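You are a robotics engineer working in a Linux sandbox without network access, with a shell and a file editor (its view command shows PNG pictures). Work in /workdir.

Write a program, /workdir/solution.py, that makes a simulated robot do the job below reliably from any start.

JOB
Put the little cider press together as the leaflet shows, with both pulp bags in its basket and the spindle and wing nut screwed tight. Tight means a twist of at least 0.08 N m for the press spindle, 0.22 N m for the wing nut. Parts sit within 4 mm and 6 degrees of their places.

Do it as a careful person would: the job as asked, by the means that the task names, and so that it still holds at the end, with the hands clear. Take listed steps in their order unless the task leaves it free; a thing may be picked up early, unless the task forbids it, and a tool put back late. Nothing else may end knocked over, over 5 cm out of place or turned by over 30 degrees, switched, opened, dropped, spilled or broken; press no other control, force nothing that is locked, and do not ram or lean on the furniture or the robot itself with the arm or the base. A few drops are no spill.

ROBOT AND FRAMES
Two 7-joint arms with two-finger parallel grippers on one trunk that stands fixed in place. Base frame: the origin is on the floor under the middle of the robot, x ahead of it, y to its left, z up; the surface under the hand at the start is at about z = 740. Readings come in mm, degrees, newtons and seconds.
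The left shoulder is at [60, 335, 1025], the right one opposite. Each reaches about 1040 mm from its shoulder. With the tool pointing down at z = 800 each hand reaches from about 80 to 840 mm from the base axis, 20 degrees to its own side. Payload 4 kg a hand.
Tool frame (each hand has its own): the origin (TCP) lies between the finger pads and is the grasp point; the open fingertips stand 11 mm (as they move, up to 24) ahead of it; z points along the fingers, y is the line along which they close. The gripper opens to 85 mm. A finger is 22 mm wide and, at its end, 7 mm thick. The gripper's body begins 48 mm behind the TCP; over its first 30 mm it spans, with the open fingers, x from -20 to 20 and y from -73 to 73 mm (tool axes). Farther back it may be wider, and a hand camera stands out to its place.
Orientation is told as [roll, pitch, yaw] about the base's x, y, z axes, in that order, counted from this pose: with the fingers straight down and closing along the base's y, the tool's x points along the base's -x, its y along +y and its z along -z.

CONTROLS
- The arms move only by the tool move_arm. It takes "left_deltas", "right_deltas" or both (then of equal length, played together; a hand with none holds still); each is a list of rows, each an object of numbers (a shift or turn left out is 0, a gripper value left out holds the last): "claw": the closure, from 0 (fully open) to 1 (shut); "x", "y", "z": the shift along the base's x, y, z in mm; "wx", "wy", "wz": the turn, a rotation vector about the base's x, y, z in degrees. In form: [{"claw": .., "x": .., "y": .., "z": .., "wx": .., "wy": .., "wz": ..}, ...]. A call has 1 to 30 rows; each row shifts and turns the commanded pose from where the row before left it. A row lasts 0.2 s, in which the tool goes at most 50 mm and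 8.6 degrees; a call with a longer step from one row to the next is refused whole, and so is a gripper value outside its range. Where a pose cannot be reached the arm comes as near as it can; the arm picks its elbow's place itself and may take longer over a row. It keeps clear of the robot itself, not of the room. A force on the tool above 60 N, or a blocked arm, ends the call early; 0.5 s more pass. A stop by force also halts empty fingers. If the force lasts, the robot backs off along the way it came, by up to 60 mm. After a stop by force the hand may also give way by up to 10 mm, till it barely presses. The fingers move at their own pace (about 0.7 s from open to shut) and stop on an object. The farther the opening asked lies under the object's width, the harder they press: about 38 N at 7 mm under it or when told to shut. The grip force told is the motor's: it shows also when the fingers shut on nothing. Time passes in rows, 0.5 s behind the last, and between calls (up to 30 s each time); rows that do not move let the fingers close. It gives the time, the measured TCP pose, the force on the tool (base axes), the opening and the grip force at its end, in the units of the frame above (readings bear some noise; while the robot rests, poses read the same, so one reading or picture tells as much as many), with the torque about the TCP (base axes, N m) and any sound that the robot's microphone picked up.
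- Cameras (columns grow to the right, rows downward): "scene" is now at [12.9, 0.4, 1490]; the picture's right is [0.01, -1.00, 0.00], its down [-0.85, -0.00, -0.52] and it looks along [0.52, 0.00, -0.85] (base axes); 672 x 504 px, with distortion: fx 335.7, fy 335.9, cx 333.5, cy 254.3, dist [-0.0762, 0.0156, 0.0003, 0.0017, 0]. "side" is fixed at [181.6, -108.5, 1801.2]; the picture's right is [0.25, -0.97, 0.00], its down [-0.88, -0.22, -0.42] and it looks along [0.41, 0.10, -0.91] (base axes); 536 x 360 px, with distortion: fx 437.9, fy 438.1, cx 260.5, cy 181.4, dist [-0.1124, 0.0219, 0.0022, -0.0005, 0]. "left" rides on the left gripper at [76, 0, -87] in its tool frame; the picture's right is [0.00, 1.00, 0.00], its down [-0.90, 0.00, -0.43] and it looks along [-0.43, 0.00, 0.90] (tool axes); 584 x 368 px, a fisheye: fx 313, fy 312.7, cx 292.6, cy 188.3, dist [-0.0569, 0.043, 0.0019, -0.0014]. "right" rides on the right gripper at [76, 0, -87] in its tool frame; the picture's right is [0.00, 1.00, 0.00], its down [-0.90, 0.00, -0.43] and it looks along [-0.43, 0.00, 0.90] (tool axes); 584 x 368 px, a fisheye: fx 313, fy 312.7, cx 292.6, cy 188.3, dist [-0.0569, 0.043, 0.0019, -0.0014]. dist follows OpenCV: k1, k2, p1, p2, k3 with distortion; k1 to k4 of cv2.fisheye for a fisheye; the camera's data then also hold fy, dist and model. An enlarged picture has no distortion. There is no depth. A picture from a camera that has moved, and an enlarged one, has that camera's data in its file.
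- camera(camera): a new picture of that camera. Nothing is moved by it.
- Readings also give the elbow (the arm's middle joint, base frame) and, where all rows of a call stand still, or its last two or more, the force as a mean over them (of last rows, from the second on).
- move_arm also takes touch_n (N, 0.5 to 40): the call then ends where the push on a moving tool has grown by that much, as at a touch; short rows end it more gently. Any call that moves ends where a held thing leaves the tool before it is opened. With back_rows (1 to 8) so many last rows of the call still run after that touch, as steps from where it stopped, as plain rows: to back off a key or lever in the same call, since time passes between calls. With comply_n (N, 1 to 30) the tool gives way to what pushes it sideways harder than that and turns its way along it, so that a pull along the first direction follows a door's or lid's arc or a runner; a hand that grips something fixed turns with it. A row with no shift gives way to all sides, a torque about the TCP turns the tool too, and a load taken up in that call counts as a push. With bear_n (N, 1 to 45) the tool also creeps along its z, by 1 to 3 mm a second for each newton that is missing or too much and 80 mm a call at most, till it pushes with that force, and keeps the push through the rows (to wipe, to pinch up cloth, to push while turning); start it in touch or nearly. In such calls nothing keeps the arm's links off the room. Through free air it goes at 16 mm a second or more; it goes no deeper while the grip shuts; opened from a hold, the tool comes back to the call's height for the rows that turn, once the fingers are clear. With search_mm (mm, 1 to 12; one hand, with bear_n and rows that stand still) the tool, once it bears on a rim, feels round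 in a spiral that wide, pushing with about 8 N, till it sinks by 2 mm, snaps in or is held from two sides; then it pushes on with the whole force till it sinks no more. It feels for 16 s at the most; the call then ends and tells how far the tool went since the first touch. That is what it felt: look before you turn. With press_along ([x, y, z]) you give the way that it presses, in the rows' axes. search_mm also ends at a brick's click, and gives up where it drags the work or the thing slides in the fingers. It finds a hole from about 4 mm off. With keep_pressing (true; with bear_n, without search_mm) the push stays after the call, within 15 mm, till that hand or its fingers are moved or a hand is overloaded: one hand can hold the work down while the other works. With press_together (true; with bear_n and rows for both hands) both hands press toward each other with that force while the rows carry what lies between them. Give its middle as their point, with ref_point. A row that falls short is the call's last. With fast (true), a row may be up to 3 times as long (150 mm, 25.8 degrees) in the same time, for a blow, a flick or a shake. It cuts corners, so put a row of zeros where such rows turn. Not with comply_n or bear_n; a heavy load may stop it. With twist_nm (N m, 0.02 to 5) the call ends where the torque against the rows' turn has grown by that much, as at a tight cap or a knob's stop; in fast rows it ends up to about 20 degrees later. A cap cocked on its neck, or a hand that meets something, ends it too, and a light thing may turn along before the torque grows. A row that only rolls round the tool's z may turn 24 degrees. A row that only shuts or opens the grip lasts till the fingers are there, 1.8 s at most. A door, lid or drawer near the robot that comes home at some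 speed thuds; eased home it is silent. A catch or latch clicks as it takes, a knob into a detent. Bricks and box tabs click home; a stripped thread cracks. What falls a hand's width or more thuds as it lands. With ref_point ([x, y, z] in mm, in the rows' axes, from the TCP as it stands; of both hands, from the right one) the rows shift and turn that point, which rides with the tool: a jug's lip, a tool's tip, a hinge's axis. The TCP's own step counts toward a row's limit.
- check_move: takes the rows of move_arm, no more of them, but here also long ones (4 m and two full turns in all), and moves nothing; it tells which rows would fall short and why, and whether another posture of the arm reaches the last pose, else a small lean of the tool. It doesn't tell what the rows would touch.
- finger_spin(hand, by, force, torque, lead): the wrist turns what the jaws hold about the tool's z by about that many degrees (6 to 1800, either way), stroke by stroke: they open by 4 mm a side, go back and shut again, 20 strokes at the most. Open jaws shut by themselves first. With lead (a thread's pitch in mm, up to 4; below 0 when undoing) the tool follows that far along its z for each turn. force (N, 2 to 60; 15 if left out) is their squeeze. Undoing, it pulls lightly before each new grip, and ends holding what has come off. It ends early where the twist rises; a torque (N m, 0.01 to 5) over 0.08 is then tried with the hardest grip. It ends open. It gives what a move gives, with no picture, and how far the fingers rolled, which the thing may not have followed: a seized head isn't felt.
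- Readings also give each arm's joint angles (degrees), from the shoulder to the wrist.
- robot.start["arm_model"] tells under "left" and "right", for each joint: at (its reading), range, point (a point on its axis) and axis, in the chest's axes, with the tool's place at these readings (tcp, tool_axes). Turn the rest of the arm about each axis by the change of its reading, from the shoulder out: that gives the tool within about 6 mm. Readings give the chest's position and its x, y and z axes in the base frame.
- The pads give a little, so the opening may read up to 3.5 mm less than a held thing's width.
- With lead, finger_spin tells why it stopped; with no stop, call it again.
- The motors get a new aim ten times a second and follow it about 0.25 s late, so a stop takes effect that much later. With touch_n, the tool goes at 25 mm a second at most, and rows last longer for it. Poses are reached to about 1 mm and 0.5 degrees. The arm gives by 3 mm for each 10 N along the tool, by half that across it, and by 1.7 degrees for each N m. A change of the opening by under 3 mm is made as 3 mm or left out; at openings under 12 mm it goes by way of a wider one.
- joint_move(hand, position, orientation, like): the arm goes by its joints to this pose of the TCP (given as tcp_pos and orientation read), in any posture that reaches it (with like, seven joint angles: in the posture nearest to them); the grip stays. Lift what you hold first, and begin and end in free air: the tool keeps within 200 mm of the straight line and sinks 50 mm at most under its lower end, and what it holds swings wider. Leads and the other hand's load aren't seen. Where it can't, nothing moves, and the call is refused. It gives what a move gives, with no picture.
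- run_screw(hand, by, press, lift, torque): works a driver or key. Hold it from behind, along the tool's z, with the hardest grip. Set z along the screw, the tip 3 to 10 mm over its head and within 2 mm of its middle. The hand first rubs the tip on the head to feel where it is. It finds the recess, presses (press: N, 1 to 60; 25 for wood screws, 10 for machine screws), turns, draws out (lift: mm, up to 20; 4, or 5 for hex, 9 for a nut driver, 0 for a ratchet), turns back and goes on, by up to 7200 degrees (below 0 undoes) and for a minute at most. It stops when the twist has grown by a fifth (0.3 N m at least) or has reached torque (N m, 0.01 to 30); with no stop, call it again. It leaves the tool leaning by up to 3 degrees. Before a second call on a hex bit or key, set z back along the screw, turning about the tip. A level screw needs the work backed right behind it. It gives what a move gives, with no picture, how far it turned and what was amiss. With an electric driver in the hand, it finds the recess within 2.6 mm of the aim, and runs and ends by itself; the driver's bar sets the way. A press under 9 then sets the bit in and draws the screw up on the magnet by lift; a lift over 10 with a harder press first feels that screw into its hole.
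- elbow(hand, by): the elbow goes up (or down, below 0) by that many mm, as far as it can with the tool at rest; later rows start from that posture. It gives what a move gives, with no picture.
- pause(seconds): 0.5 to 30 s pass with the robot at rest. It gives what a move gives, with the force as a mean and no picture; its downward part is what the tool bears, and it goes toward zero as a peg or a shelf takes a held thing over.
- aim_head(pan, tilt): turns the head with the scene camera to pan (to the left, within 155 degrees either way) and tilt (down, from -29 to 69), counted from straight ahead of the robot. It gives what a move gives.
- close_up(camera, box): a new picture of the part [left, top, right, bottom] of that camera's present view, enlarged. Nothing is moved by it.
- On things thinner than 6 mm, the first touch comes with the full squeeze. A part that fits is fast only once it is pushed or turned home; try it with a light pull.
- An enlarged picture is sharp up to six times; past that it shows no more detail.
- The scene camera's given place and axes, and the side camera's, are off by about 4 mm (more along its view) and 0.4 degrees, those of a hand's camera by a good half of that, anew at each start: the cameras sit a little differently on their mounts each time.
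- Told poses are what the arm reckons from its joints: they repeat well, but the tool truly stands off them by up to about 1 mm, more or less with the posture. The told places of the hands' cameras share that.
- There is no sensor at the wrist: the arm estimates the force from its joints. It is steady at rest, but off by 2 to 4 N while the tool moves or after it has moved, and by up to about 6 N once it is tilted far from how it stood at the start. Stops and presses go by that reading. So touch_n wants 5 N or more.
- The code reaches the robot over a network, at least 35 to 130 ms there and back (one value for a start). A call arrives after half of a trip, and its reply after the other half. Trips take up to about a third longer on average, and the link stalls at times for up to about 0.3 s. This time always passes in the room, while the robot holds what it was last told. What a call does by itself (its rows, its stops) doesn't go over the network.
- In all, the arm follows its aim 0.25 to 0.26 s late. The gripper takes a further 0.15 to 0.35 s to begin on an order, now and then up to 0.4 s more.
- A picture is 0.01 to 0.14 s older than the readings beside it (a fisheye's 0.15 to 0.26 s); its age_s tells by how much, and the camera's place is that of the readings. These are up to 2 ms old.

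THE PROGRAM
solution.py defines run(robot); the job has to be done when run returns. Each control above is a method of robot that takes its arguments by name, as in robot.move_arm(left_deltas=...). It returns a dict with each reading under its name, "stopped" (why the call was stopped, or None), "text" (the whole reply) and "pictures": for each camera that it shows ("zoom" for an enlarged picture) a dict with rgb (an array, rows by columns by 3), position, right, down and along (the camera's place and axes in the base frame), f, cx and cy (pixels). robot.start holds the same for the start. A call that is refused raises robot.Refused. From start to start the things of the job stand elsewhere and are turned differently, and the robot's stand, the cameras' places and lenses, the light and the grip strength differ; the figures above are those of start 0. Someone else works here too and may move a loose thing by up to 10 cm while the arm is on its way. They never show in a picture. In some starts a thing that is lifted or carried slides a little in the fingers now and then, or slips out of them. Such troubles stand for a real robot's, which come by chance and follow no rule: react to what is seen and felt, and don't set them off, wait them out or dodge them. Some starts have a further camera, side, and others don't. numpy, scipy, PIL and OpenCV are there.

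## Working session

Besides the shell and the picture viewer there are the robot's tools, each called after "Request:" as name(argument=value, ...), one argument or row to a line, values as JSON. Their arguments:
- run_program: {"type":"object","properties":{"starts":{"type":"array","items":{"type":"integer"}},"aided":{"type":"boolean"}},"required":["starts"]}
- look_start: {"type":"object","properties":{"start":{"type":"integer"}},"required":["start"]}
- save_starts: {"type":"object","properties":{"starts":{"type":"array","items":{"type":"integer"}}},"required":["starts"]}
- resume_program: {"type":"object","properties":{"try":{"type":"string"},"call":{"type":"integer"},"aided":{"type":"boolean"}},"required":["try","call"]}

Start 0 reads:
t: 0.0
left_tcp_pos: [518.1, 164.1, 1039.0]
left_orientation: [0.0, 0.0, 0.0]
left_wrist_force: [0.0, 0.0, 0.0]
left_wrist_torque: [0.0, 0.0, 0.0]
left_opening: 85.2
left_finger_force: 0.0
left_joint angles: [-3.8, 30.3, -40.7, 74.5, 19.4, 82.0, 144.5]
left_elbow: [268.2, 350.9, 1390.1]
right_tcp_pos: [458.4, -292.8, 1087.0]
right_orientation: [-0.1, -0.1, 0.0]
right_wrist_force: [0.0, 0.0, 0.0]
right_wrist_torque: [0.0, 0.0, 0.0]
right_opening: 85.2
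right_finger_force: 0.0
right_joint angles: [-42.9, 30.6, -80.3, 83.7, 30.2, 90.6, 144.4]
right_elbow: [206.0, -480.1, 1390.0]
chest position: [-0.2, 0.1, 1024.8]
chest axes: [[1.0, -0.0002, 0.0], [0.0002, 1.0, 0.0], [0.0, 0.0, 1.0]]
head pan, tilt: [0.3, 58.5]
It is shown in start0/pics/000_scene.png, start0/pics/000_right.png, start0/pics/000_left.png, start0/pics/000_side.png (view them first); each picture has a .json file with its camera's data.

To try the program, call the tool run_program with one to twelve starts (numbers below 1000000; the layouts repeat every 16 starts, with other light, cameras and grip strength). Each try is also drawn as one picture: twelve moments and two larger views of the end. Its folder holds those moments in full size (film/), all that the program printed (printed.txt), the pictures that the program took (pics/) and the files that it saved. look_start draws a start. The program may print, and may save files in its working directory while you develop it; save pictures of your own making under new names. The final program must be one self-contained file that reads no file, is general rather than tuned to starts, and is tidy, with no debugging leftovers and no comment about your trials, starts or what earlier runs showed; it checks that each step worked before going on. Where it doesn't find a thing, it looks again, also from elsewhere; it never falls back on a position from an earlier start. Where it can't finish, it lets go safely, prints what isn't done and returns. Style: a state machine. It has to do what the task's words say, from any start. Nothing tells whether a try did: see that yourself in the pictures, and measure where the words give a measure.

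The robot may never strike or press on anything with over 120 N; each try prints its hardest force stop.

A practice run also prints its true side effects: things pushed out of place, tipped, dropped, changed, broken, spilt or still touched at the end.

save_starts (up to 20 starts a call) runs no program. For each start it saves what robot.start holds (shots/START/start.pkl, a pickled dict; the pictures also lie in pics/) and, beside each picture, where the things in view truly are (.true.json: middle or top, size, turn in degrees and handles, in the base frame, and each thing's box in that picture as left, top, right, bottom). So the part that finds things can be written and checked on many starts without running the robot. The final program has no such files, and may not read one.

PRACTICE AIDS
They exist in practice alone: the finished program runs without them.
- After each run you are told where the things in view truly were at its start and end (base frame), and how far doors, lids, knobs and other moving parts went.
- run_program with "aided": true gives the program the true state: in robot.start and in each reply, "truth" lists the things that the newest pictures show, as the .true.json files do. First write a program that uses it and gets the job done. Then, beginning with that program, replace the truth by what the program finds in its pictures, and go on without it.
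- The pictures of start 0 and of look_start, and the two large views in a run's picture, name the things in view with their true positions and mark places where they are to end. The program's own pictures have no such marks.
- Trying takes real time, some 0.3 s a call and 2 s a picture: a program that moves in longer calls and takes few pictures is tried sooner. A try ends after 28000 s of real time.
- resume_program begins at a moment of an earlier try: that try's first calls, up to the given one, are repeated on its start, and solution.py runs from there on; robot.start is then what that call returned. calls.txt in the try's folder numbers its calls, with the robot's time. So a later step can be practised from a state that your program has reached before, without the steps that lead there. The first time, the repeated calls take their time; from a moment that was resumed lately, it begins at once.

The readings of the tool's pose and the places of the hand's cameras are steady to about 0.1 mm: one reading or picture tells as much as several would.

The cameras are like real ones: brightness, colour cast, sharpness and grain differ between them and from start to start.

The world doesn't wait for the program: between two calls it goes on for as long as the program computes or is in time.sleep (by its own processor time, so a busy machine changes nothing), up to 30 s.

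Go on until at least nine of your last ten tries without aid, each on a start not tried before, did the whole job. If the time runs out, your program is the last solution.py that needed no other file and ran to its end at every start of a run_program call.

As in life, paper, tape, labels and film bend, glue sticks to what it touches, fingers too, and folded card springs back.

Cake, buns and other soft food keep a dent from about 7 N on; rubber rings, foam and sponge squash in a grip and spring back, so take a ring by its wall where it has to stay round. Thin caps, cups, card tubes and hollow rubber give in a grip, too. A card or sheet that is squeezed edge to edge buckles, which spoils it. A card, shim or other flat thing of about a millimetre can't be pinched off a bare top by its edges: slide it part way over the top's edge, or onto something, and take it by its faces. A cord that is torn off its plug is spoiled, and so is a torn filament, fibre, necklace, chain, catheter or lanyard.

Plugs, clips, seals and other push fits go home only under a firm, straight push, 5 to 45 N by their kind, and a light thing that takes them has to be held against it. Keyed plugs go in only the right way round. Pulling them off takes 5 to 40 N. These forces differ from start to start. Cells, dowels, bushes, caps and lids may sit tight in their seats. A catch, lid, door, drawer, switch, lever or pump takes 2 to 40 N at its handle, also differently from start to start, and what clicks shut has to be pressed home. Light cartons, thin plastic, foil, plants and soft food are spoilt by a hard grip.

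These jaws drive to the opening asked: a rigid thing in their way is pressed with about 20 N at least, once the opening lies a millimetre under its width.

```bash
cd /workdir; ls -laR . | head -50; cat start0/pics/*.json; nproc; free -g; python3 -c "import cv2, scipy, numpy; print(cv2.__version__, scipy.__version__, numpy.__version__)"
```

```text
.:
total 16
drwxr-xr-x  4 agent agent 4096 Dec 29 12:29 .
drwxr-xr-x 22 root  root  4096 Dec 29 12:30 ..
drwxr-xr-x  2 agent agent 4096 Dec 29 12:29 pics
drwxr-xr-x  3 agent agent 4096 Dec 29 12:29 start0

./pics:
total 8
drwxr-xr-x 2 agent agent 4096 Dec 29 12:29 .
drwxr-xr-x 4 agent agent 4096 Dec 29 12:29 ..

./start0:
total 12
drwxr-xr-x 3 agent agent 4096 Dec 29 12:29 .
drwxr-xr-x 4 agent agent 4096 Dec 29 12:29 ..
drwxr-xr-x 2 agent agent 4096 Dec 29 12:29 pics

./start0/pics:
total 1444
drwxr-xr-x 2 agent agent   4096 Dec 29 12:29 .
drwxr-xr-x 3 agent agent   4096 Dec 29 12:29 ..
-rw-r--r-- 1 agent agent    269 Jan  1  1970 000_left.json
-rw-r--r-- 1 agent agent 341768 Jan  1  1970 000_left.png
-rw-r--r-- 1 agent agent    272 Jan  1  1970 000_right.json
-rw-r--r-- 1 agent agent 309574 Jan  1  1970 000_right.png
-rw-r--r-- 1 agent agent    267 Jan  1  1970 000_scene.json
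-rw-r--r-- 1 agent agent 509646 Jan  1  1970 000_scene.png
-rw-r--r-- 1 agent agent    274 Jan  1  1970 000_side.json
-rw-r--r-- 1 agent agent 286399 Jan  1  1970 000_side.png
{"position": [442.5, 164.8, 1125.5], "right": [0.002, 1.0, -0.001], "down": [0.9025, -0.0013, 0.4308], "along": [0.4308, -0.0018, -0.9025], "f": 313.0, "cx": 292.6, "cy": 188.3, "fy": 312.7, "dist": [-0.0569, 0.043, 0.0019, -0.0014], "model": "fisheye", "age_s": 0.215}{"position": [382.1, -292.5, 1173.2], "right": [0.0015, 1.0, -0.0025], "down": [0.9021, -0.0003, 0.4316], "along": [0.4316, -0.0029, -0.9021], "f": 313.0, "cx": 292.6, "cy": 188.3, "fy": 312.7, "dist": [-0.0569, 0.043, 0.0019, -0.0014], "model": "fisheye", "age_s": 0.175}{"position": [12.9, 0.4, 1490.0], "right": [0.0055, -1.0, 0.0], "down": [-0.8528, -0.0047, -0.5222], "along": [0.5222, 0.0029, -0.8528], "f": 335.7, "cx": 333.5, "cy": 254.3, "fy": 335.9, "dist": [-0.0762, 0.0156, 0.0003, 0.0017, 0], "model": "radial", "age_s": 0.03}{"position": [181.6, -108.5, 1801.2], "right": [0.247, -0.969, 0.0], "down": [-0.8798, -0.2243, -0.4192], "along": [0.4062, 0.1035, -0.9079], "f": 437.9, "cx": 260.5, "cy": 181.4, "fy": 438.1, "dist": [-0.1124, 0.0219, 0.0022, -0.0005, 0], "model": "radial", "age_s": 0.102}2
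               total        used        free      shared  buff/cache   available
Mem:               3           0           3           0           0           3
Swap:              0           0           0
4.12.0 1.16.1 2.3.5
```

View /workdir/start0/pics/000_scene.png

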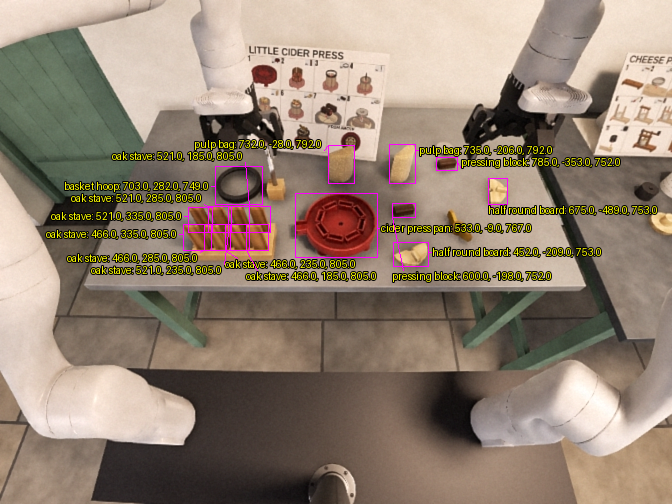

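View /workdir/start0/pics/000_right.png

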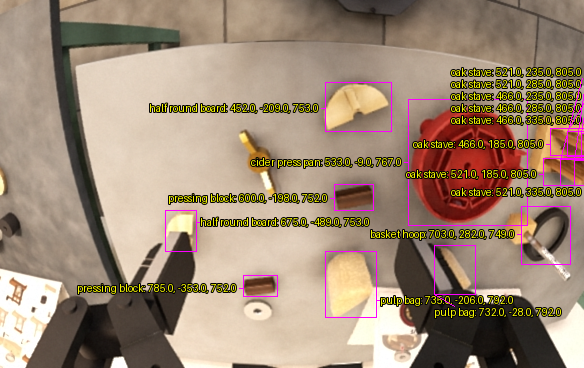

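View /workdir/start0/pics/000_left.png

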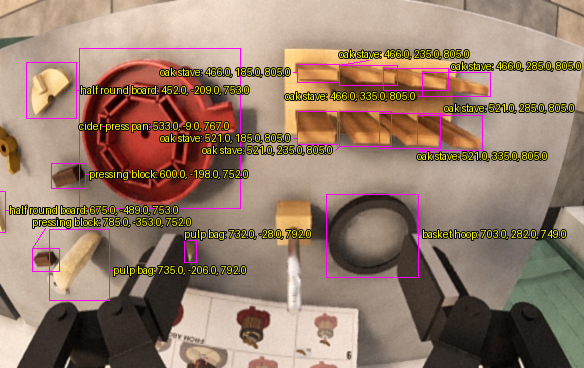

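View /workdir/start0/pics/000_side.png

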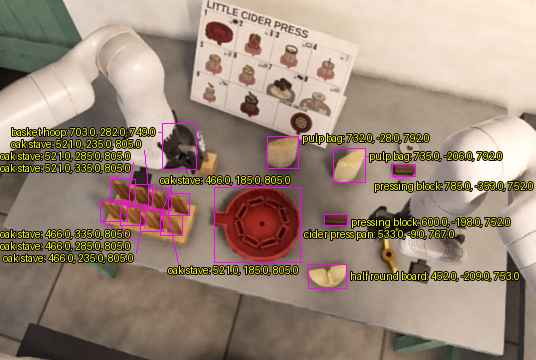

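Request:
save_starts(
  starts=[0,1,2,3,4,5,6,7,8,9,10,11,12,13,14,15],
)

```text
shots/0: start.pkl, pics/000_scene.true.json, pics/000_right.true.json, pics/000_left.true.json, pics/000_side.true.json
shots/1: start.pkl, pics/000_scene.true.json, pics/000_right.true.json, pics/000_left.true.json, pics/000_side.true.json
shots/2: start.pkl, pics/000_scene.true.json, pics/000_right.true.json, pics/000_left.true.json, pics/000_side.true.json
shots/3: start.pkl, pics/000_scene.true.json, pics/000_right.true.json, pics/000_left.true.json, pics/000_side.true.json
shots/4: start.pkl, pics/000_scene.true.json, pics/000_right.true.json, pics/000_left.true.json, pics/000_side.true.json
shots/5: start.pkl, pics/000_scene.true.json, pics/000_right.true.json, pics/000_left.true.json, pics/000_side.true.json
shots/6: start.pkl, pics/000_scene.true.json, pics/000_right.true.json, pics/000_left.true.json, pics/000_side.true.json
shots/7: start.pkl, pics/000_scene.true.json, pics/000_right.true.json, pics/000_left.true.json, pics/000_side.true.json
shots/8: start.pkl, pics/000_scene.true.json, pics/000_right.true.json, pics/000_left.true.json, pics/000_side.true.json
shots/9: start.pkl, pics/000_scene.true.json, pics/000_right.true.json, pics/000_left.true.json, pics/000_side.true.json
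shots/10: start.pkl, pics/000_scene.true.json, pics/000_right.true.json, pics/000_left.true.json, pics/000_side.true.json
shots/11: start.pkl, pics/000_scene.true.json, pics/000_right.true.json, pics/000_left.true.json, pics/000_side.true.json
shots/12: start.pkl, pics/000_scene.true.json, pics/000_right.true.json, pics/000_left.true.json, pics/000_side.true.json
shots/13: start.pkl, pics/000_scene.true.json, pics/000_right.true.json, pics/000_left.true.json, pics/000_side.true.json
shots/14: start.pkl, pics/000_scene.true.json, pics/000_right.true.json, pics/000_left.true.json, pics/000_side.true.json
shots/15: start.pkl, pics/000_scene.true.json, pics/000_right.true.json, pics/000_left.true.json, pics/000_side.true.json
```

```bash
cd /workdir; ls -R shots | head -40; cat shots/0/pics/*scene.true.json
```

```text
shots:
0
1
10
11
12
13
14
15
2
3
4
5
6
7
8
9

shots/0:
pics
start.pkl

shots/0/pics:
000_left.json
000_left.png
000_left.true.json
000_right.json
000_right.png
000_right.true.json
000_scene.json
000_scene.png
000_scene.true.json
000_side.json
000_side.png
000_side.true.json

shots/1:
pics
start.pkl

{"time_s": 0.0, "things": [{"name": "cider press pan", "centre": [533.0, -9.0, 767.0], "size": [188.0, 212.0, 54.0], "yaw": -172.0, "tilt": 0, "foot_top_z": [740.0, 794.0], "box": [295, 193, 377, 257]}, {"name": "oak stave", "centre": [466.0, 335.0, 805.0], "size": [34.0, 10.0, 118.0], "yaw": -90.0, "tilt": 0, "foot_top_z": [746.0, 864.0], "box": [183, 224, 211, 250]}, {"name": "oak stave", "centre": [466.0, 285.0, 805.0], "size": [34.0, 10.0, 118.0], "yaw": -90.0, "tilt": 0, "foot_top_z": [746.0, 864.0], "box": [204, 224, 230, 250]}, {"name": "oak stave", "centre": [466.0, 235.0, 805.0], "size": [34.0, 10.0, 118.0], "yaw": -90.0, "tilt": 0, "foot_top_z": [746.0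, 864.0], "box": [225, 224, 249, 250]}, {"name": "oak stave", "centre": [466.0, 185.0, 805.0], "size": [34.0, 10.0, 118.0], "yaw": -90.0, "tilt": 0, "foot_top_z": [746.0, 864.0], "box": [246, 224, 268, 250]}, {"name": "oak stave", "centre": [521.0, 335.0, 805.0], "size": [34.0, 10.0, 118.0], "yaw": -90.0, "tilt": 0, "foot_top_z": [746.0, 864.0], "box": [188, 207, 212, 232]}, {"name": "oak stave", "centre": [521.0, 285.0, 805.0], "size": [34.0, 10.0, 118.0], "yaw": -90.0, "tilt": 0, "foot_top_z": [746.0, 864.0], "box": [208, 206, 231, 232]}, {"name": "oak stave", "centre": [521.0, 235.0, 805.0], "size": [34.0, 10.0, 118.0], "yaw": -90.0, "tilt": 0, "foot_top_z": [746.0, 864.0], "box": [228, 206, 249, 232]}, {"name": "oak stave", "centre": [521.0, 185.0, 805.0], "size": [34.0, 10.0, 118.0], "yaw": -90.0, "tilt": 0, "foot_top_z": [746.0, 864.0], "box": [249, 206, 270, 232]}, {"name": "basket hoop", "centre": [703.0, 282.0, 749.0], "size": [135.0, 135.0, 19.0], "yaw": 2.0, "tilt": 0, "foot_top_z": [740.0, 759.0], "box": [215, 166, 262, 204]}, {"name": "pulp bag", "centre": [735.0, -206.0, 792.0], "size": [36.0, 84.0, 104.0], "yaw": -134.0, "tilt": 0, "foot_top_z": [740.0, 844.0], "box": [389, 144, 415, 183]}, {"name": "half round board", "centre": [675.0, -489.0, 753.0], "size": [47.0, 94.0, 27.0], "yaw": -102.0, "tilt": 0, "foot_top_z": [740.0, 767.0], "box": [488, 178, 507, 204]}, {"name": "pressing block", "centre": [785.0, -353.0, 752.0], "size": [56.0, 22.0, 24.0], "yaw": 101.0, "tilt": 0, "foot_top_z": [740.0, 764.0], "box": [436, 157, 457, 170]}, {"name": "pulp bag", "centre": [732.0, -28.0, 792.0], "size": [36.0, 84.0, 104.0], "yaw": -151.0, "tilt": 0, "foot_top_z": [740.0, 844.0], "box": [328, 145, 354, 183]}, {"name": "half round board", "centre": [452.0, -209.0, 753.0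], "size": [47.0, 94.0, 27.0], "yaw": -155.0, "tilt": 0, "foot_top_z": [740.0, 767.0], "box": [393, 242, 428, 266]}, {"name": "pressing block", "centre": [600.0, -198.0, 752.0], "size": [56.0, 22.0, 24.0], "yaw": 102.0, "tilt": 0, "foot_top_z": [740.0, 764.0], "box": [392, 203, 415, 217]}]}
```

```bash
cd /workdir; cat > show_truth.py <<'E'
import json,glob,sys,pickle
for s in range(16):
    seen={}
    for f in sorted(glob.glob(f'shots/{s}/pics/*.true.json')):
        for t in json.load(open(f))['things']:
            seen[(t['name'],tuple(t['centre']))]=t
    d=pickle.load(open(f'shots/{s}/start.pkl','rb'))
    print('START',s,list(d['pictures'].keys()), d['left_tcp_pos'], d['right_tcp_pos'], d['chest position'], d['head pan, tilt'])
    st=[t for t in seen.values() if t['name']=='oak stave']
    print('  staves',[(t['centre'][0],t['centre'][1],t['yaw']) for t in st], st[0]['size'], st[0]['foot_top_z'])
    for k,t in sorted(seen.items()):
        if t['name']!='oak stave': print('  ',t['name'],t['centre'],t['size'],t['yaw'],t['foot_top_z'],{k:v for k,v in t.items() if k not in ('name','centre','size','yaw','foot_top_z','box','tilt')})
E
python3 show_truth.py; python3 -c "
import pickle
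d=pickle.load(open('/workdir/shots/0/start.pkl','rb'))
for k,v in d.items():
    if k!='pictures': print(k,':',v)
print({k:[kk for kk in v] for k,v in d['pictures'].items()})
"
```

```text
START 0 ['scene', 'right', 'left', 'side'] [518.1, 164.1, 1039.0] [458.4, -292.8, 1087.0] [-0.2, 0.1, 1024.8] [0.3, 58.5]
  staves [(466.0, 335.0, -90.0), (466.0, 285.0, -90.0), (466.0, 235.0, -90.0), (466.0, 185.0, -90.0), (521.0, 335.0, -90.0), (521.0, 285.0, -90.0), (521.0, 235.0, -90.0), (521.0, 185.0, -90.0)] [34.0, 10.0, 118.0] [746.0, 864.0]
   basket hoop [703.0, 282.0, 749.0] [135.0, 135.0, 19.0] 2.0 [740.0, 759.0] {}
   cider press pan [533.0, -9.0, 767.0] [188.0, 212.0, 54.0] -172.0 [740.0, 794.0] {}
   half round board [452.0, -209.0, 753.0] [47.0, 94.0, 27.0] -155.0 [740.0, 767.0] {}
   half round board [675.0, -489.0, 753.0] [47.0, 94.0, 27.0] -102.0 [740.0, 767.0] {}
   pressing block [600.0, -198.0, 752.0] [56.0, 22.0, 24.0] 102.0 [740.0, 764.0] {}
   pressing block [785.0, -353.0, 752.0] [56.0, 22.0, 24.0] 101.0 [740.0, 764.0] {}
   pulp bag [732.0, -28.0, 792.0] [36.0, 84.0, 104.0] -151.0 [740.0, 844.0] {}
   pulp bag [735.0, -206.0, 792.0] [36.0, 84.0, 104.0] -134.0 [740.0, 844.0] {}
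START 1 ['scene', 'right', 'left', 'side'] [469.6, 274.2, 1061.5] [454.6, -67.5, 1034.9] [0.0, 0.1, 1025.0] [8.1, 53.1]
  staves [(415.0, 485.0, -90.0), (415.0, 435.0, -90.0), (415.0, 385.0, -90.0), (415.0, 335.0, -90.0), (470.0, 485.0, -90.0), (470.0, 435.0, -90.0), (470.0, 385.0, -90.0), (470.0, 335.0, -90.0)] [34.0, 10.0, 118.0] [746.0, 864.0]
   basket hoop [658.0, 445.0, 749.0] [135.0, 135.0, 19.0] 171.0 [740.0, 759.0] {}
   cider press pan [501.0, 170.0, 767.0] [188.0, 212.0, 54.0] -92.0 [740.0, 794.0] {}
   half round board [501.0, 18.0, 753.0] [47.0, 94.0, 27.0] -79.0 [740.0, 767.0] {}
   half round board [597.0, -297.0, 753.0] [47.0, 94.0, 27.0] 49.0 [740.0, 767.0] {}
   pressing block [402.0, -11.0, 752.0] [56.0, 22.0, 24.0] 76.0 [740.0, 764.0] {}
   pressing block [448.0, -201.0, 752.0] [56.0, 22.0, 24.0] 91.0 [740.0, 764.0] {}
   pulp bag [638.0, -57.0, 792.0] [36.0, 84.0, 104.0] 150.0 [740.0, 844.0] {}
   pulp bag [662.0, 91.0, 792.0] [36.0, 84.0, 104.0] 8.0 [740.0, 844.0] {}
START 2 ['scene', 'right', 'left', 'side'] [414.9, 198.2, 1109.2] [421.4, -183.7, 1092.4] [0.1, 0.1, 1024.8] [5.5, 57.2]
  staves [(516.0, 385.0, -90.0), (516.0, 335.0, -90.0), (516.0, 285.0, -90.0), (516.0, 235.0, -90.0), (571.0, 385.0, -90.0), (571.0, 335.0, -90.0), (571.0, 285.0, -90.0), (571.0, 235.0, -90.0)] [34.0, 10.0, 118.0] [746.0, 864.0]
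   basket hoop [695.0, 393.0, 749.0] [135.0, 135.0, 19.0] -97.0 [740.0, 759.0] {}
   cider press pan [701.0, 79.0, 767.0] [188.0, 212.0, 54.0] 82.0 [740.0, 794.0] {}
   half round board [530.0, -320.0, 753.0] [47.0, 94.0, 27.0] 65.0 [740.0, 767.0] {}
   half round board [721.0, -110.0, 753.0] [47.0, 94.0, 27.0] -72.0 [740.0, 767.0] {}
   pressing block [639.0, -182.0, 752.0] [56.0, 22.0, 24.0] 84.0 [740.0, 764.0] {}
   pressing block [715.0, -342.0, 752.0] [56.0, 22.0, 24.0] 45.0 [740.0, 764.0] {}
   pulp bag [704.0, -425.0, 792.0] [36.0, 84.0, 104.0] -73.0 [740.0, 844.0] {}
   pulp bag [834.0, -113.0, 792.0] [36.0, 84.0, 104.0] 175.0 [740.0, 844.0] {}
START 3 ['scene', 'right', 'left', 'side'] [415.3, 195.3, 1099.3] [436.6, -143.9, 1046.5] [0.1, 0.0, 1024.8] [2.2, 51.9]
  staves [(416.0, 435.0, -90.0), (416.0, 385.0, -90.0), (416.0, 335.0, -90.0), (416.0, 285.0, -90.0), (471.0, 435.0, -90.0), (471.0, 385.0, -90.0), (471.0, 335.0, -90.0), (471.0, 285.0, -90.0)] [34.0, 10.0, 118.0] [746.0, 864.0]
   basket hoop [626.0, 478.0, 749.0] [135.0, 135.0, 19.0] 7.0 [740.0, 759.0] {}
   cider press pan [501.0, 101.0, 767.0] [188.0, 212.0, 54.0] 165.0 [740.0, 794.0] {}
   half round board [421.0, -377.0, 753.0] [47.0, 94.0, 27.0] 80.0 [740.0, 767.0] {}
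   half round board [470.0, -273.0, 753.0] [47.0, 94.0, 27.0] -135.0 [740.0, 767.0] {}
   pressing block [598.0, -300.0, 752.0] [56.0, 22.0, 24.0] -55.0 [740.0, 764.0] {}
   pressing block [693.0, -288.0, 752.0] [56.0, 22.0, 24.0] 68.0 [740.0, 764.0] {}
   pulp bag [649.0, -117.0, 792.0] [36.0, 84.0, 104.0] -29.0 [740.0, 844.0] {}
   pulp bag [783.0, -140.0, 792.0] [36.0, 84.0, 104.0] 146.0 [740.0, 844.0] {}
START 4 ['scene', 'right', 'left', 'side'] [462.8, 410.6, 1036.3] [372.8, -50.1, 1100.4] [0.1, 0.0, 1024.9] [5.3, 62.9]
  staves [(366.0, 435.0, -90.0), (366.0, 385.0, -90.0), (366.0, 335.0, -90.0), (366.0, 285.0, -90.0), (421.0, 435.0, -90.0), (421.0, 385.0, -90.0), (421.0, 335.0, -90.0), (421.0, 285.0, -90.0)] [34.0, 10.0, 118.0] [746.0, 864.0]
   basket hoop [641.0, 461.0, 749.0] [135.0, 135.0, 19.0] 65.0 [740.0, 759.0] {}
   cider press pan [517.0, 124.0, 767.0] [188.0, 212.0, 54.0] -175.0 [740.0, 794.0] {}
   half round board [339.0, -59.0, 753.0] [47.0, 94.0, 27.0] -92.0 [740.0, 767.0] {}
   half round board [357.0, -177.0, 753.0] [47.0, 94.0, 27.0] -92.0 [740.0, 767.0] {}
   pressing block [365.0, 34.0, 752.0] [56.0, 22.0, 24.0] 87.0 [740.0, 764.0] {}
   pressing block [491.0, -371.0, 752.0] [56.0, 22.0, 24.0] -5.0 [740.0, 764.0] {}
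   pulp bag [536.0, -80.0, 792.0] [36.0, 84.0, 104.0] -20.0 [740.0, 844.0] {}
   pulp bag [629.0, -382.0, 792.0] [36.0, 84.0, 104.0] -69.0 [740.0, 844.0] {}
START 5 ['scene', 'right', 'left', 'side'] [455.8, 295.9, 1084.1] [446.2, -111.1, 1047.8] [0.0, 0.1, 1024.7] [11.4, 60.3]
  staves [(366.0, 485.0, -90.0), (366.0, 435.0, -90.0), (366.0, 385.0, -90.0), (366.0, 335.0, -90.0), (421.0, 485.0, -90.0), (421.0, 435.0, -90.0), (421.0, 385.0, -90.0), (421.0, 335.0, -90.0)] [34.0, 10.0, 118.0] [746.0, 864.0]
   basket hoop [608.0, 456.0, 749.0] [135.0, 135.0, 19.0] 94.0 [740.0, 759.0] {}
   cider press pan [485.0, 108.0, 767.0] [188.0, 212.0, 54.0] -90.0 [740.0, 794.0] {}
   half round board [314.0, 166.0, 753.0] [47.0, 94.0, 27.0] -6.0 [740.0, 767.0] {}
   half round board [618.0, -341.0, 753.0] [47.0, 94.0, 27.0] 15.0 [740.0, 767.0] {}
   pressing block [404.0, -135.0, 752.0] [56.0, 22.0, 24.0] 99.0 [740.0, 764.0] {}
   pressing block [674.0, -91.0, 752.0] [56.0, 22.0, 24.0] -55.0 [740.0, 764.0] {}
   pulp bag [441.0, -265.0, 792.0] [36.0, 84.0, 104.0] -179.0 [740.0, 844.0] {}
   pulp bag [571.0, -47.0, 792.0] [36.0, 84.0, 104.0] 122.0 [740.0, 844.0] {}
START 6 ['scene', 'right', 'left', 'side'] [455.1, 297.7, 1068.7] [450.6, -87.4, 1082.6] [-0.1, -0.1, 1024.7] [6.9, 58.7]
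  staves [(466.0, 485.0, -90.0), (466.0, 435.0, -90.0), (466.0, 385.0, -90.0), (466.0, 335.0, -90.0), (521.0, 485.0, -90.0), (521.0, 435.0, -90.0), (521.0, 385.0, -90.0), (521.0, 335.0, -90.0)] [34.0, 10.0, 118.0] [746.0, 864.0]
   basket hoop [722.0, 420.0, 749.0] [135.0, 135.0, 19.0] -98.0 [740.0, 759.0] {}
   cider press pan [604.0, 163.0, 767.0] [188.0, 212.0, 54.0] 95.0 [740.0, 794.0] {}
   half round board [440.0, -77.0, 753.0] [47.0, 94.0, 27.0] 90.0 [740.0, 767.0] {}
   half round board [628.0, -57.0, 753.0] [47.0, 94.0, 27.0] -123.0 [740.0, 767.0] {}
   pressing block [444.0, -146.0, 752.0] [56.0, 22.0, 24.0] 21.0 [740.0, 764.0] {}
   pressing block [523.0, -21.0, 752.0] [56.0, 22.0, 24.0] 97.0 [740.0, 764.0] {}
   pulp bag [466.0, -261.0, 792.0] [36.0, 84.0, 104.0] -41.0 [740.0, 844.0] {}
   pulp bag [740.0, -6.0, 792.0] [36.0, 84.0, 104.0] 27.0 [740.0, 844.0] {}
START 7 ['scene', 'right', 'left', 'side'] [415.9, 195.2, 1098.3] [423.9, -178.4, 1095.5] [-0.1, -0.1, 1024.9] [-1.3, 51.5]
  staves [(465.0, 385.0, -90.0), (465.0, 335.0, -90.0), (465.0, 285.0, -90.0), (465.0, 235.0, -90.0), (520.0, 385.0, -90.0), (520.0, 335.0, -90.0), (520.0, 285.0, -90.0), (520.0, 235.0, -90.0)] [34.0, 10.0, 118.0] [746.0, 864.0]
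   basket hoop [658.0, 348.0, 749.0] [135.0, 135.0, 19.0] 27.0 [740.0, 759.0] {}
   cider press pan [671.0, 79.0, 767.0] [188.0, 212.0, 54.0] 1.0 [740.0, 794.0] {}
   half round board [464.0, -23.0, 753.0] [47.0, 94.0, 27.0] 166.0 [740.0, 767.0] {}
   half round board [484.0, -154.0, 753.0] [47.0, 94.0, 27.0] -1.0 [740.0, 767.0] {}
   pressing block [656.0, -400.0, 752.0] [56.0, 22.0, 24.0] 132.0 [740.0, 764.0] {}
   pressing block [715.0, -268.0, 752.0] [56.0, 22.0, 24.0] 123.0 [740.0, 764.0] {}
   pulp bag [464.0, -335.0, 792.0] [36.0, 84.0, 104.0] -176.0 [740.0, 844.0] {}
   pulp bag [726.0, -123.0, 792.0] [36.0, 84.0, 104.0] 116.0 [740.0, 844.0] {}
START 8 ['scene', 'right', 'left', 'side'] [471.5, 270.1, 1064.3] [433.5, -153.2, 1058.6] [-0.1, 0.0, 1024.8] [5.9, 52.3]
  staves [(465.0, 435.0, -90.0), (465.0, 385.0, -90.0), (465.0, 335.0, -90.0), (465.0, 285.0, -90.0), (520.0, 435.0, -90.0), (520.0, 385.0, -90.0), (520.0, 335.0, -90.0), (520.0, 285.0, -90.0)] [34.0, 10.0, 118.0] [746.0, 864.0]
   basket hoop [712.0, 432.0, 749.0] [135.0, 135.0, 19.0] -67.0 [740.0, 759.0] {}
   cider press pan [585.0, 92.0, 767.0] [188.0, 212.0, 54.0] -16.0 [740.0, 794.0] {}
   half round board [471.0, -170.0, 753.0] [47.0, 94.0, 27.0] -90.0 [740.0, 767.0] {}
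   half round board [609.0, -274.0, 753.0] [47.0, 94.0, 27.0] -80.0 [740.0, 767.0] {}
   pressing block [450.0, -392.0, 752.0] [56.0, 22.0, 24.0] -169.0 [740.0, 764.0] {}
   pressing block [564.0, -185.0, 752.0] [56.0, 22.0, 24.0] -55.0 [740.0, 764.0] {}
   pulp bag [463.0, -268.0, 792.0] [36.0, 84.0, 104.0] -55.0 [740.0, 844.0] {}
   pulp bag [547.0, -92.0, 792.0] [36.0, 84.0, 104.0] 107.0 [740.0, 844.0] {}
START 9 ['scene', 'right', 'left', 'side'] [496.1, 222.3, 1048.3] [447.1, -106.1, 1081.3] [0.0, -0.0, 1024.8] [1.6, 51.4]
  staves [(466.0, 385.0, -90.0), (466.0, 335.0, -90.0), (466.0, 285.0, -90.0), (466.0, 235.0, -90.0), (521.0, 385.0, -90.0), (521.0, 335.0, -90.0), (521.0, 285.0, -90.0), (521.0, 235.0, -90.0)] [34.0, 10.0, 118.0] [746.0, 864.0]
   basket hoop [684.0, 411.0, 749.0] [135.0, 135.0, 19.0] 56.0 [740.0, 759.0] {}
   cider press pan [622.0, 63.0, 767.0] [188.0, 212.0, 54.0] -12.0 [740.0, 794.0] {}
   half round board [427.0, -193.0, 753.0] [47.0, 94.0, 27.0] 180.0 [740.0, 767.0] {}
   half round board [508.0, -325.0, 753.0] [47.0, 94.0, 27.0] -85.0 [740.0, 767.0] {}
   pressing block [525.0, -210.0, 752.0] [56.0, 22.0, 24.0] 30.0 [740.0, 764.0] {}
   pressing block [741.0, -234.0, 752.0] [56.0, 22.0, 24.0] 160.0 [740.0, 764.0] {}
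   pulp bag [647.0, -216.0, 792.0] [36.0, 84.0, 104.0] 115.0 [740.0, 844.0] {}
   pulp bag [773.0, -71.0, 792.0] [36.0, 84.0, 104.0] 2.0 [740.0, 844.0] {}
START 10 ['scene', 'right', 'left', 'side'] [452.0, 301.2, 1067.7] [452.1, -79.6, 1030.7] [0.1, 0.1, 1024.9] [18.3, 48.9]
  staves [(415.0, 485.0, -90.0), (415.0, 435.0, -90.0), (415.0, 385.0, -90.0), (415.0, 335.0, -90.0), (470.0, 485.0, -90.0), (470.0, 435.0, -90.0), (470.0, 385.0, -90.0), (470.0, 335.0, -90.0)] [34.0, 10.0, 118.0] [746.0, 864.0]
   basket hoop [655.0, 489.0, 749.0] [135.0, 135.0, 19.0] -127.0 [740.0, 759.0] {}
   cider press pan [494.0, 161.0, 767.0] [188.0, 212.0, 54.0] 79.0 [740.0, 794.0] {}
   half round board [573.0, -91.0, 753.0] [47.0, 94.0, 27.0] 43.0 [740.0, 767.0] {}
   half round board [729.0, -145.0, 753.0] [47.0, 94.0, 27.0] -160.0 [740.0, 767.0] {}
   pressing block [432.0, -44.0, 752.0] [56.0, 22.0, 24.0] 2.0 [740.0, 764.0] {}
   pressing block [447.0, -205.0, 752.0] [56.0, 22.0, 24.0] 74.0 [740.0, 764.0] {}
   pulp bag [335.0, -112.0, 792.0] [36.0, 84.0, 104.0] 158.0 [740.0, 844.0] {}
   pulp bag [687.0, 25.0, 792.0] [36.0, 84.0, 104.0] 6.0 [740.0, 844.0] {}
START 11 ['scene', 'right', 'left', 'side'] [483.4, 460.9, 1066.2] [453.3, -73.4, 1061.9] [-0.0, 0.2, 1024.9] [9.4, 49.8]
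  staves [(516.0, 535.0, -90.0), (516.0, 485.0, -90.0), (516.0, 435.0, -90.0), (516.0, 385.0, -90.0), (571.0, 535.0, -90.0), (571.0, 485.0, -90.0), (571.0, 435.0, -90.0), (571.0, 385.0, -90.0)] [34.0, 10.0, 118.0] [746.0, 864.0]
   basket hoop [735.0, 487.0, 749.0] [135.0, 135.0, 19.0] -167.0 [740.0, 759.0] {}
   cider press pan [610.0, 199.0, 767.0] [188.0, 212.0, 54.0] 114.0 [740.0, 794.0] {}
   half round board [471.0, -2.0, 753.0] [47.0, 94.0, 27.0] 152.0 [740.0, 767.0] {}
   half round board [511.0, -298.0, 753.0] [47.0, 94.0, 27.0] -54.0 [740.0, 767.0] {}
   pressing block [465.0, -162.0, 752.0] [56.0, 22.0, 24.0] 30.0 [740.0, 764.0] {}
   pressing block [709.0, -231.0, 752.0] [56.0, 22.0, 24.0] 84.0 [740.0, 764.0] {}
   pulp bag [576.0, -37.0, 792.0] [36.0, 84.0, 104.0] -117.0 [740.0, 844.0] {}
   pulp bag [799.0, 138.0, 792.0] [36.0, 84.0, 104.0] -145.0 [740.0, 844.0] {}
START 12 ['scene', 'right', 'left', 'side'] [469.7, 414.8, 1041.6] [376.2, -6.6, 1042.0] [0.0, 0.2, 1024.8] [18.8, 53.3]
  staves [(416.0, 535.0, -90.0), (416.0, 485.0, -90.0), (416.0, 435.0, -90.0), (416.0, 385.0, -90.0), (471.0, 535.0, -90.0), (471.0, 485.0, -90.0), (471.0, 435.0, -90.0), (471.0, 385.0, -90.0)] [34.0, 10.0, 118.0] [746.0, 864.0]
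   basket hoop [628.0, 512.0, 749.0] [135.0, 135.0, 19.0] 108.0 [740.0, 759.0] {}
   cider press pan [468.0, 181.0, 767.0] [188.0, 212.0, 54.0] 71.0 [740.0, 794.0] {}
   half round board [512.0, -16.0, 753.0] [47.0, 94.0, 27.0] 40.0 [740.0, 767.0] {}
   half round board [663.0, 204.0, 753.0] [47.0, 94.0, 27.0] 143.0 [740.0, 767.0] {}
   pressing block [510.0, -150.0, 752.0] [56.0, 22.0, 24.0] -42.0 [740.0, 764.0] {}
   pressing block [693.0, -104.0, 752.0] [56.0, 22.0, 24.0] -75.0 [740.0, 764.0] {}
   pulp bag [398.0, -17.0, 792.0] [36.0, 84.0, 104.0] -9.0 [740.0, 844.0] {}
   pulp bag [656.0, 49.0, 792.0] [36.0, 84.0, 104.0] -151.0 [740.0, 844.0] {}
START 13 ['scene', 'right', 'left', 'side'] [483.9, 247.8, 1017.9] [518.4, -163.3, 1037.4] [-0.1, -0.3, 1024.6] [7.1, 52.7]
  staves [(466.0, 385.0, -90.0), (466.0, 335.0, -90.0), (466.0, 285.0, -90.0), (466.0, 235.0, -90.0), (521.0, 385.0, -90.0), (521.0, 335.0, -90.0), (521.0, 285.0, -90.0), (521.0, 235.0, -90.0)] [34.0, 10.0, 118.0] [746.0, 864.0]
   basket hoop [679.0, 418.0, 749.0] [135.0, 135.0, 19.0] 20.0 [740.0, 759.0] {}
   cider press pan [568.0, 43.0, 767.0] [188.0, 212.0, 54.0] -89.0 [740.0, 794.0] {}
   half round board [402.0, 96.0, 753.0] [47.0, 94.0, 27.0] 175.0 [740.0, 767.0] {}
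   half round board [420.0, -23.0, 753.0] [47.0, 94.0, 27.0] -180.0 [740.0, 767.0] {}
   pressing block [490.0, -121.0, 752.0] [56.0, 22.0, 24.0] -106.0 [740.0, 764.0] {}
   pressing block [738.0, -293.0, 752.0] [56.0, 22.0, 24.0] -33.0 [740.0, 764.0] {}
   pulp bag [560.0, -149.0, 792.0] [36.0, 84.0, 104.0] 156.0 [740.0, 844.0] {}
   pulp bag [641.0, -229.0, 792.0] [36.0, 84.0, 104.0] 179.0 [740.0, 844.0] {}
START 14 ['scene', 'right', 'left', 'side'] [501.6, 208.8, 1013.8] [510.8, -185.2, 1006.2] [-0.1, 0.0, 1024.7] [1.1, 53.2]
  staves [(515.0, 385.0, -90.0), (515.0, 335.0, -90.0), (515.0, 285.0, -90.0), (515.0, 235.0, -90.0), (570.0, 385.0, -90.0), (570.0, 335.0, -90.0), (570.0, 285.0, -90.0), (570.0, 235.0, -90.0)] [34.0, 10.0, 118.0] [746.0, 864.0]
   basket hoop [757.0, 449.0, 749.0] [135.0, 135.0, 19.0] 97.0 [740.0, 759.0] {}
   cider press pan [596.0, 66.0, 767.0] [188.0, 212.0, 54.0] -83.0 [740.0, 794.0] {}
   half round board [541.0, -124.0, 753.0] [47.0, 94.0, 27.0] -69.0 [740.0, 767.0] {}
   half round board [582.0, -222.0, 753.0] [47.0, 94.0, 27.0] -94.0 [740.0, 767.0] {}
   pressing block [742.0, -66.0, 752.0] [56.0, 22.0, 24.0] -88.0 [740.0, 764.0] {}
   pressing block [797.0, -162.0, 752.0] [56.0, 22.0, 24.0] 17.0 [740.0, 764.0] {}
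   pulp bag [736.0, -299.0, 792.0] [36.0, 84.0, 104.0] -18.0 [740.0, 844.0] {}
   pulp bag [794.0, 40.0, 792.0] [36.0, 84.0, 104.0] 32.0 [740.0, 844.0] {}
START 15 ['scene', 'right', 'left', 'side'] [456.6, 358.3, 1089.7] [455.6, -61.6, 1016.4] [-0.1, -0.0, 1024.8] [10.4, 52.3]
  staves [(466.0, 485.0, -90.0), (466.0, 435.0, -90.0), (466.0, 385.0, -90.0), (466.0, 335.0, -90.0), (521.0, 485.0, -90.0), (521.0, 435.0, -90.0), (521.0, 385.0, -90.0), (521.0, 335.0, -90.0)] [34.0, 10.0, 118.0] [746.0, 864.0]
   basket hoop [671.0, 477.0, 749.0] [135.0, 135.0, 19.0] 26.0 [740.0, 759.0] {}
   cider press pan [496.0, 189.0, 767.0] [188.0, 212.0, 54.0] -1.0 [740.0, 794.0] {}
   half round board [644.0, -310.0, 753.0] [47.0, 94.0, 27.0] -106.0 [740.0, 767.0] {}
   half round board [699.0, 138.0, 753.0] [47.0, 94.0, 27.0] 83.0 [740.0, 767.0] {}
   pressing block [553.0, 14.0, 752.0] [56.0, 22.0, 24.0] -25.0 [740.0, 764.0] {}
   pressing block [587.0, -198.0, 752.0] [56.0, 22.0, 24.0] 121.0 [740.0, 764.0] {}
   pulp bag [453.0, -183.0, 792.0] [36.0, 84.0, 104.0] -147.0 [740.0, 844.0] {}
   pulp bag [653.0, -107.0, 792.0] [36.0, 84.0, 104.0] 166.0 [740.0, 844.0] {}
stopped : None
text : t: 0.0
left_tcp_pos: [518.1, 164.1, 1039.0]
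left_orientation: [0.0, 0.0, 0.0]
left_wrist_force: [0.0, 0.0, 0.0]
left_wrist_torque: [0.0, 0.0, 0.0]
left_opening: 85.2
left_finger_force: 0.0
left_joint angles: [-3.8, 30.3, -40.7, 74.5, 19.4, 82.0, 144.5]
left_elbow: [268.2, 350.9, 1390.1]
right_tcp_pos: [458.4, -292.8, 1087.0]
right_orientation: [-0.1, -0.1, 0.0]
right_wrist_force: [0.0, 0.0, 0.0]
right_wrist_torque: [0.0, 0.0, 0.0]
right_opening: 85.2
right_finger_force: 0.0
right_joint angles: [-42.9, 30.6, -80.3, 83.7, 30.2, 90.6, 144.4]
right_elbow: [206.0, -480.1, 1390.0]
chest position: [-0.2, 0.1, 1024.8]
chest axes: [[1.0, -0.0002, 0.0], [0.0002, 1.0, 0.0], [0.0, 0.0, 1.0]]
head pan, tilt: [0.3, 58.5]
t : 0.0
left_tcp_pos : [518.1, 164.1, 1039.0]
left_orientation : [0.0, 0.0, 0.0]
left_wrist_force : [0.0, 0.0, 0.0]
left_wrist_torque : [0.0, 0.0, 0.0]
left_opening : 85.2
left_finger_force : 0.0
left_joint angles : [-3.8, 30.3, -40.7, 74.5, 19.4, 82.0, 144.5]
left_elbow : [268.2, 350.9, 1390.1]
right_tcp_pos : [458.4, -292.8, 1087.0]
right_orientation : [-0.1, -0.1, 0.0]
right_wrist_force : [0.0, 0.0, 0.0]
right_wrist_torque : [0.0, 0.0, 0.0]
right_opening : 85.2
right_finger_force : 0.0
right_joint angles : [-42.9, 30.6, -80.3, 83.7, 30.2, 90.6, 144.4]
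right_elbow : [206.0, -480.1, 1390.0]
chest position : [-0.2, 0.1, 1024.8]
chest axes : [[1.0, -0.0002, 0.0], [0.0002, 1.0, 0.0], [0.0, 0.0, 1.0]]
head pan, tilt : [0.3, 58.5]
arm_model : {'left': {'at': [-3.81, 30.34, -40.69, 74.53, 19.44, 81.99, 144.45], 'range': [[-175.0, 175.0], [-126.0, 126.0], [-175.0, 175.0], [2.0, 145.0], [-175.0, 175.0], [-117.0, 117.0], [-175.0, 175.0]], 'point': [[60.0, 330.0, -128.4], [59.6, 335.4, 0.0], [165.3, 348.8, 181.6], [268.0, 350.8, 365.2], [432.7, 225.6, 338.4], [517.9, 164.4, 323.7], [517.9, 164.3, 156.2]], 'axis': [[0.0, 0.0, -1.0], [-0.0664, 0.9978, 0.0], [0.504, 0.0335, 0.863], [0.5111, 0.7939, -0.3294], [0.8054, -0.5762, -0.1389], [0.5818, 0.8133, 0.0002], [0.0005, 0.0, -1.0]], 'slides': [False, False, False, False, False, False, False], 'tcp': [517.9, 164.3, 14.2], 'tool_axes': [[-1.0, 0.0006, -0.0005], [0.0006, 1.0, 0.0], [0.0005, 0.0, -1.0]]}, 'right': {'at': [-42.89, 30.61, -80.3, 83.67, 30.22, 90.55, 144.43], 'range': [[-175.0, 175.0], [-126.0, 126.0], [-175.0, 175.0], [2.0, 145.0], [-175.0, 175.0], [-117.0, 117.0], [-175.0, 175.0]], 'point': [[60.0, -330.0, -128.4], [56.3, -333.9, 0.0], [130.5, -411.5, 181.1], [205.7, -479.9, 365.3], [372.1, -354.3, 370.6], [458.1, -292.6, 371.6], [458.2, -292.7, 204.1]], 'axis': [[0.0, 0.0, 1.0], [0.6806, 0.7326, 0.0], [-0.373, 0.3465, -0.8607], [-0.5069, 0.7009, 0.5019], [-0.8136, -0.5814, -0.0097], [-0.5814, 0.8136, -0.0017], [-0.001, 0.0014, 1.0]], 'slides': [False, False, False, False, False, False, False], 'tcp': [458.3, -292.9, 62.1], 'tool_axes': [[-1.0, 0.0004, -0.001], [0.0004, 1.0, -0.0014], [0.001, -0.0014, -1.0]]}}
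{'scene': ['position', 'right', 'down', 'along', 'f', 'cx', 'cy', 'fy', 'dist', 'model', 'age_s', 'rgb'], 'right': ['position', 'right', 'down', 'along', 'f', 'cx', 'cy', 'fy', 'dist', 'model', 'age_s', 'rgb'], 'left': ['position', 'right', 'down', 'along', 'f', 'cx', 'cy', 'fy', 'dist', 'model', 'age_s', 'rgb'], 'side': ['position', 'right', 'down', 'along', 'f', 'cx', 'cy', 'fy', 'dist', 'model', 'age_s', 'rgb']}
```

```bash
cd /workdir; python3 -c "
import cv2,numpy as np
ims=[cv2.imread(f'shots/{s}/pics/000_scene.png')[20:330,100:580] for s in range(16)]
print([i.shape for i in ims])
for k in range(2):
    m=np.vstack([np.hstack(ims[8*k+2*r:8*k+2*r+2]) for r in range(4)])
    cv2.imwrite(f'/tmp/m{k}.png',cv2.resize(m,None,fx=1.4,fy=1.4,interpolation=cv2.INTER_CUBIC))
"
```

```text
[(310, 480, 3), (310, 480, 3), (310, 480, 3), (310, 480, 3), (310, 480, 3), (310, 480, 3), (310, 480, 3), (310, 480, 3), (310, 480, 3), (310, 480, 3), (310, 480, 3), (310, 480, 3), (310, 480, 3), (310, 480, 3), (310, 480, 3), (310, 480, 3)]
```

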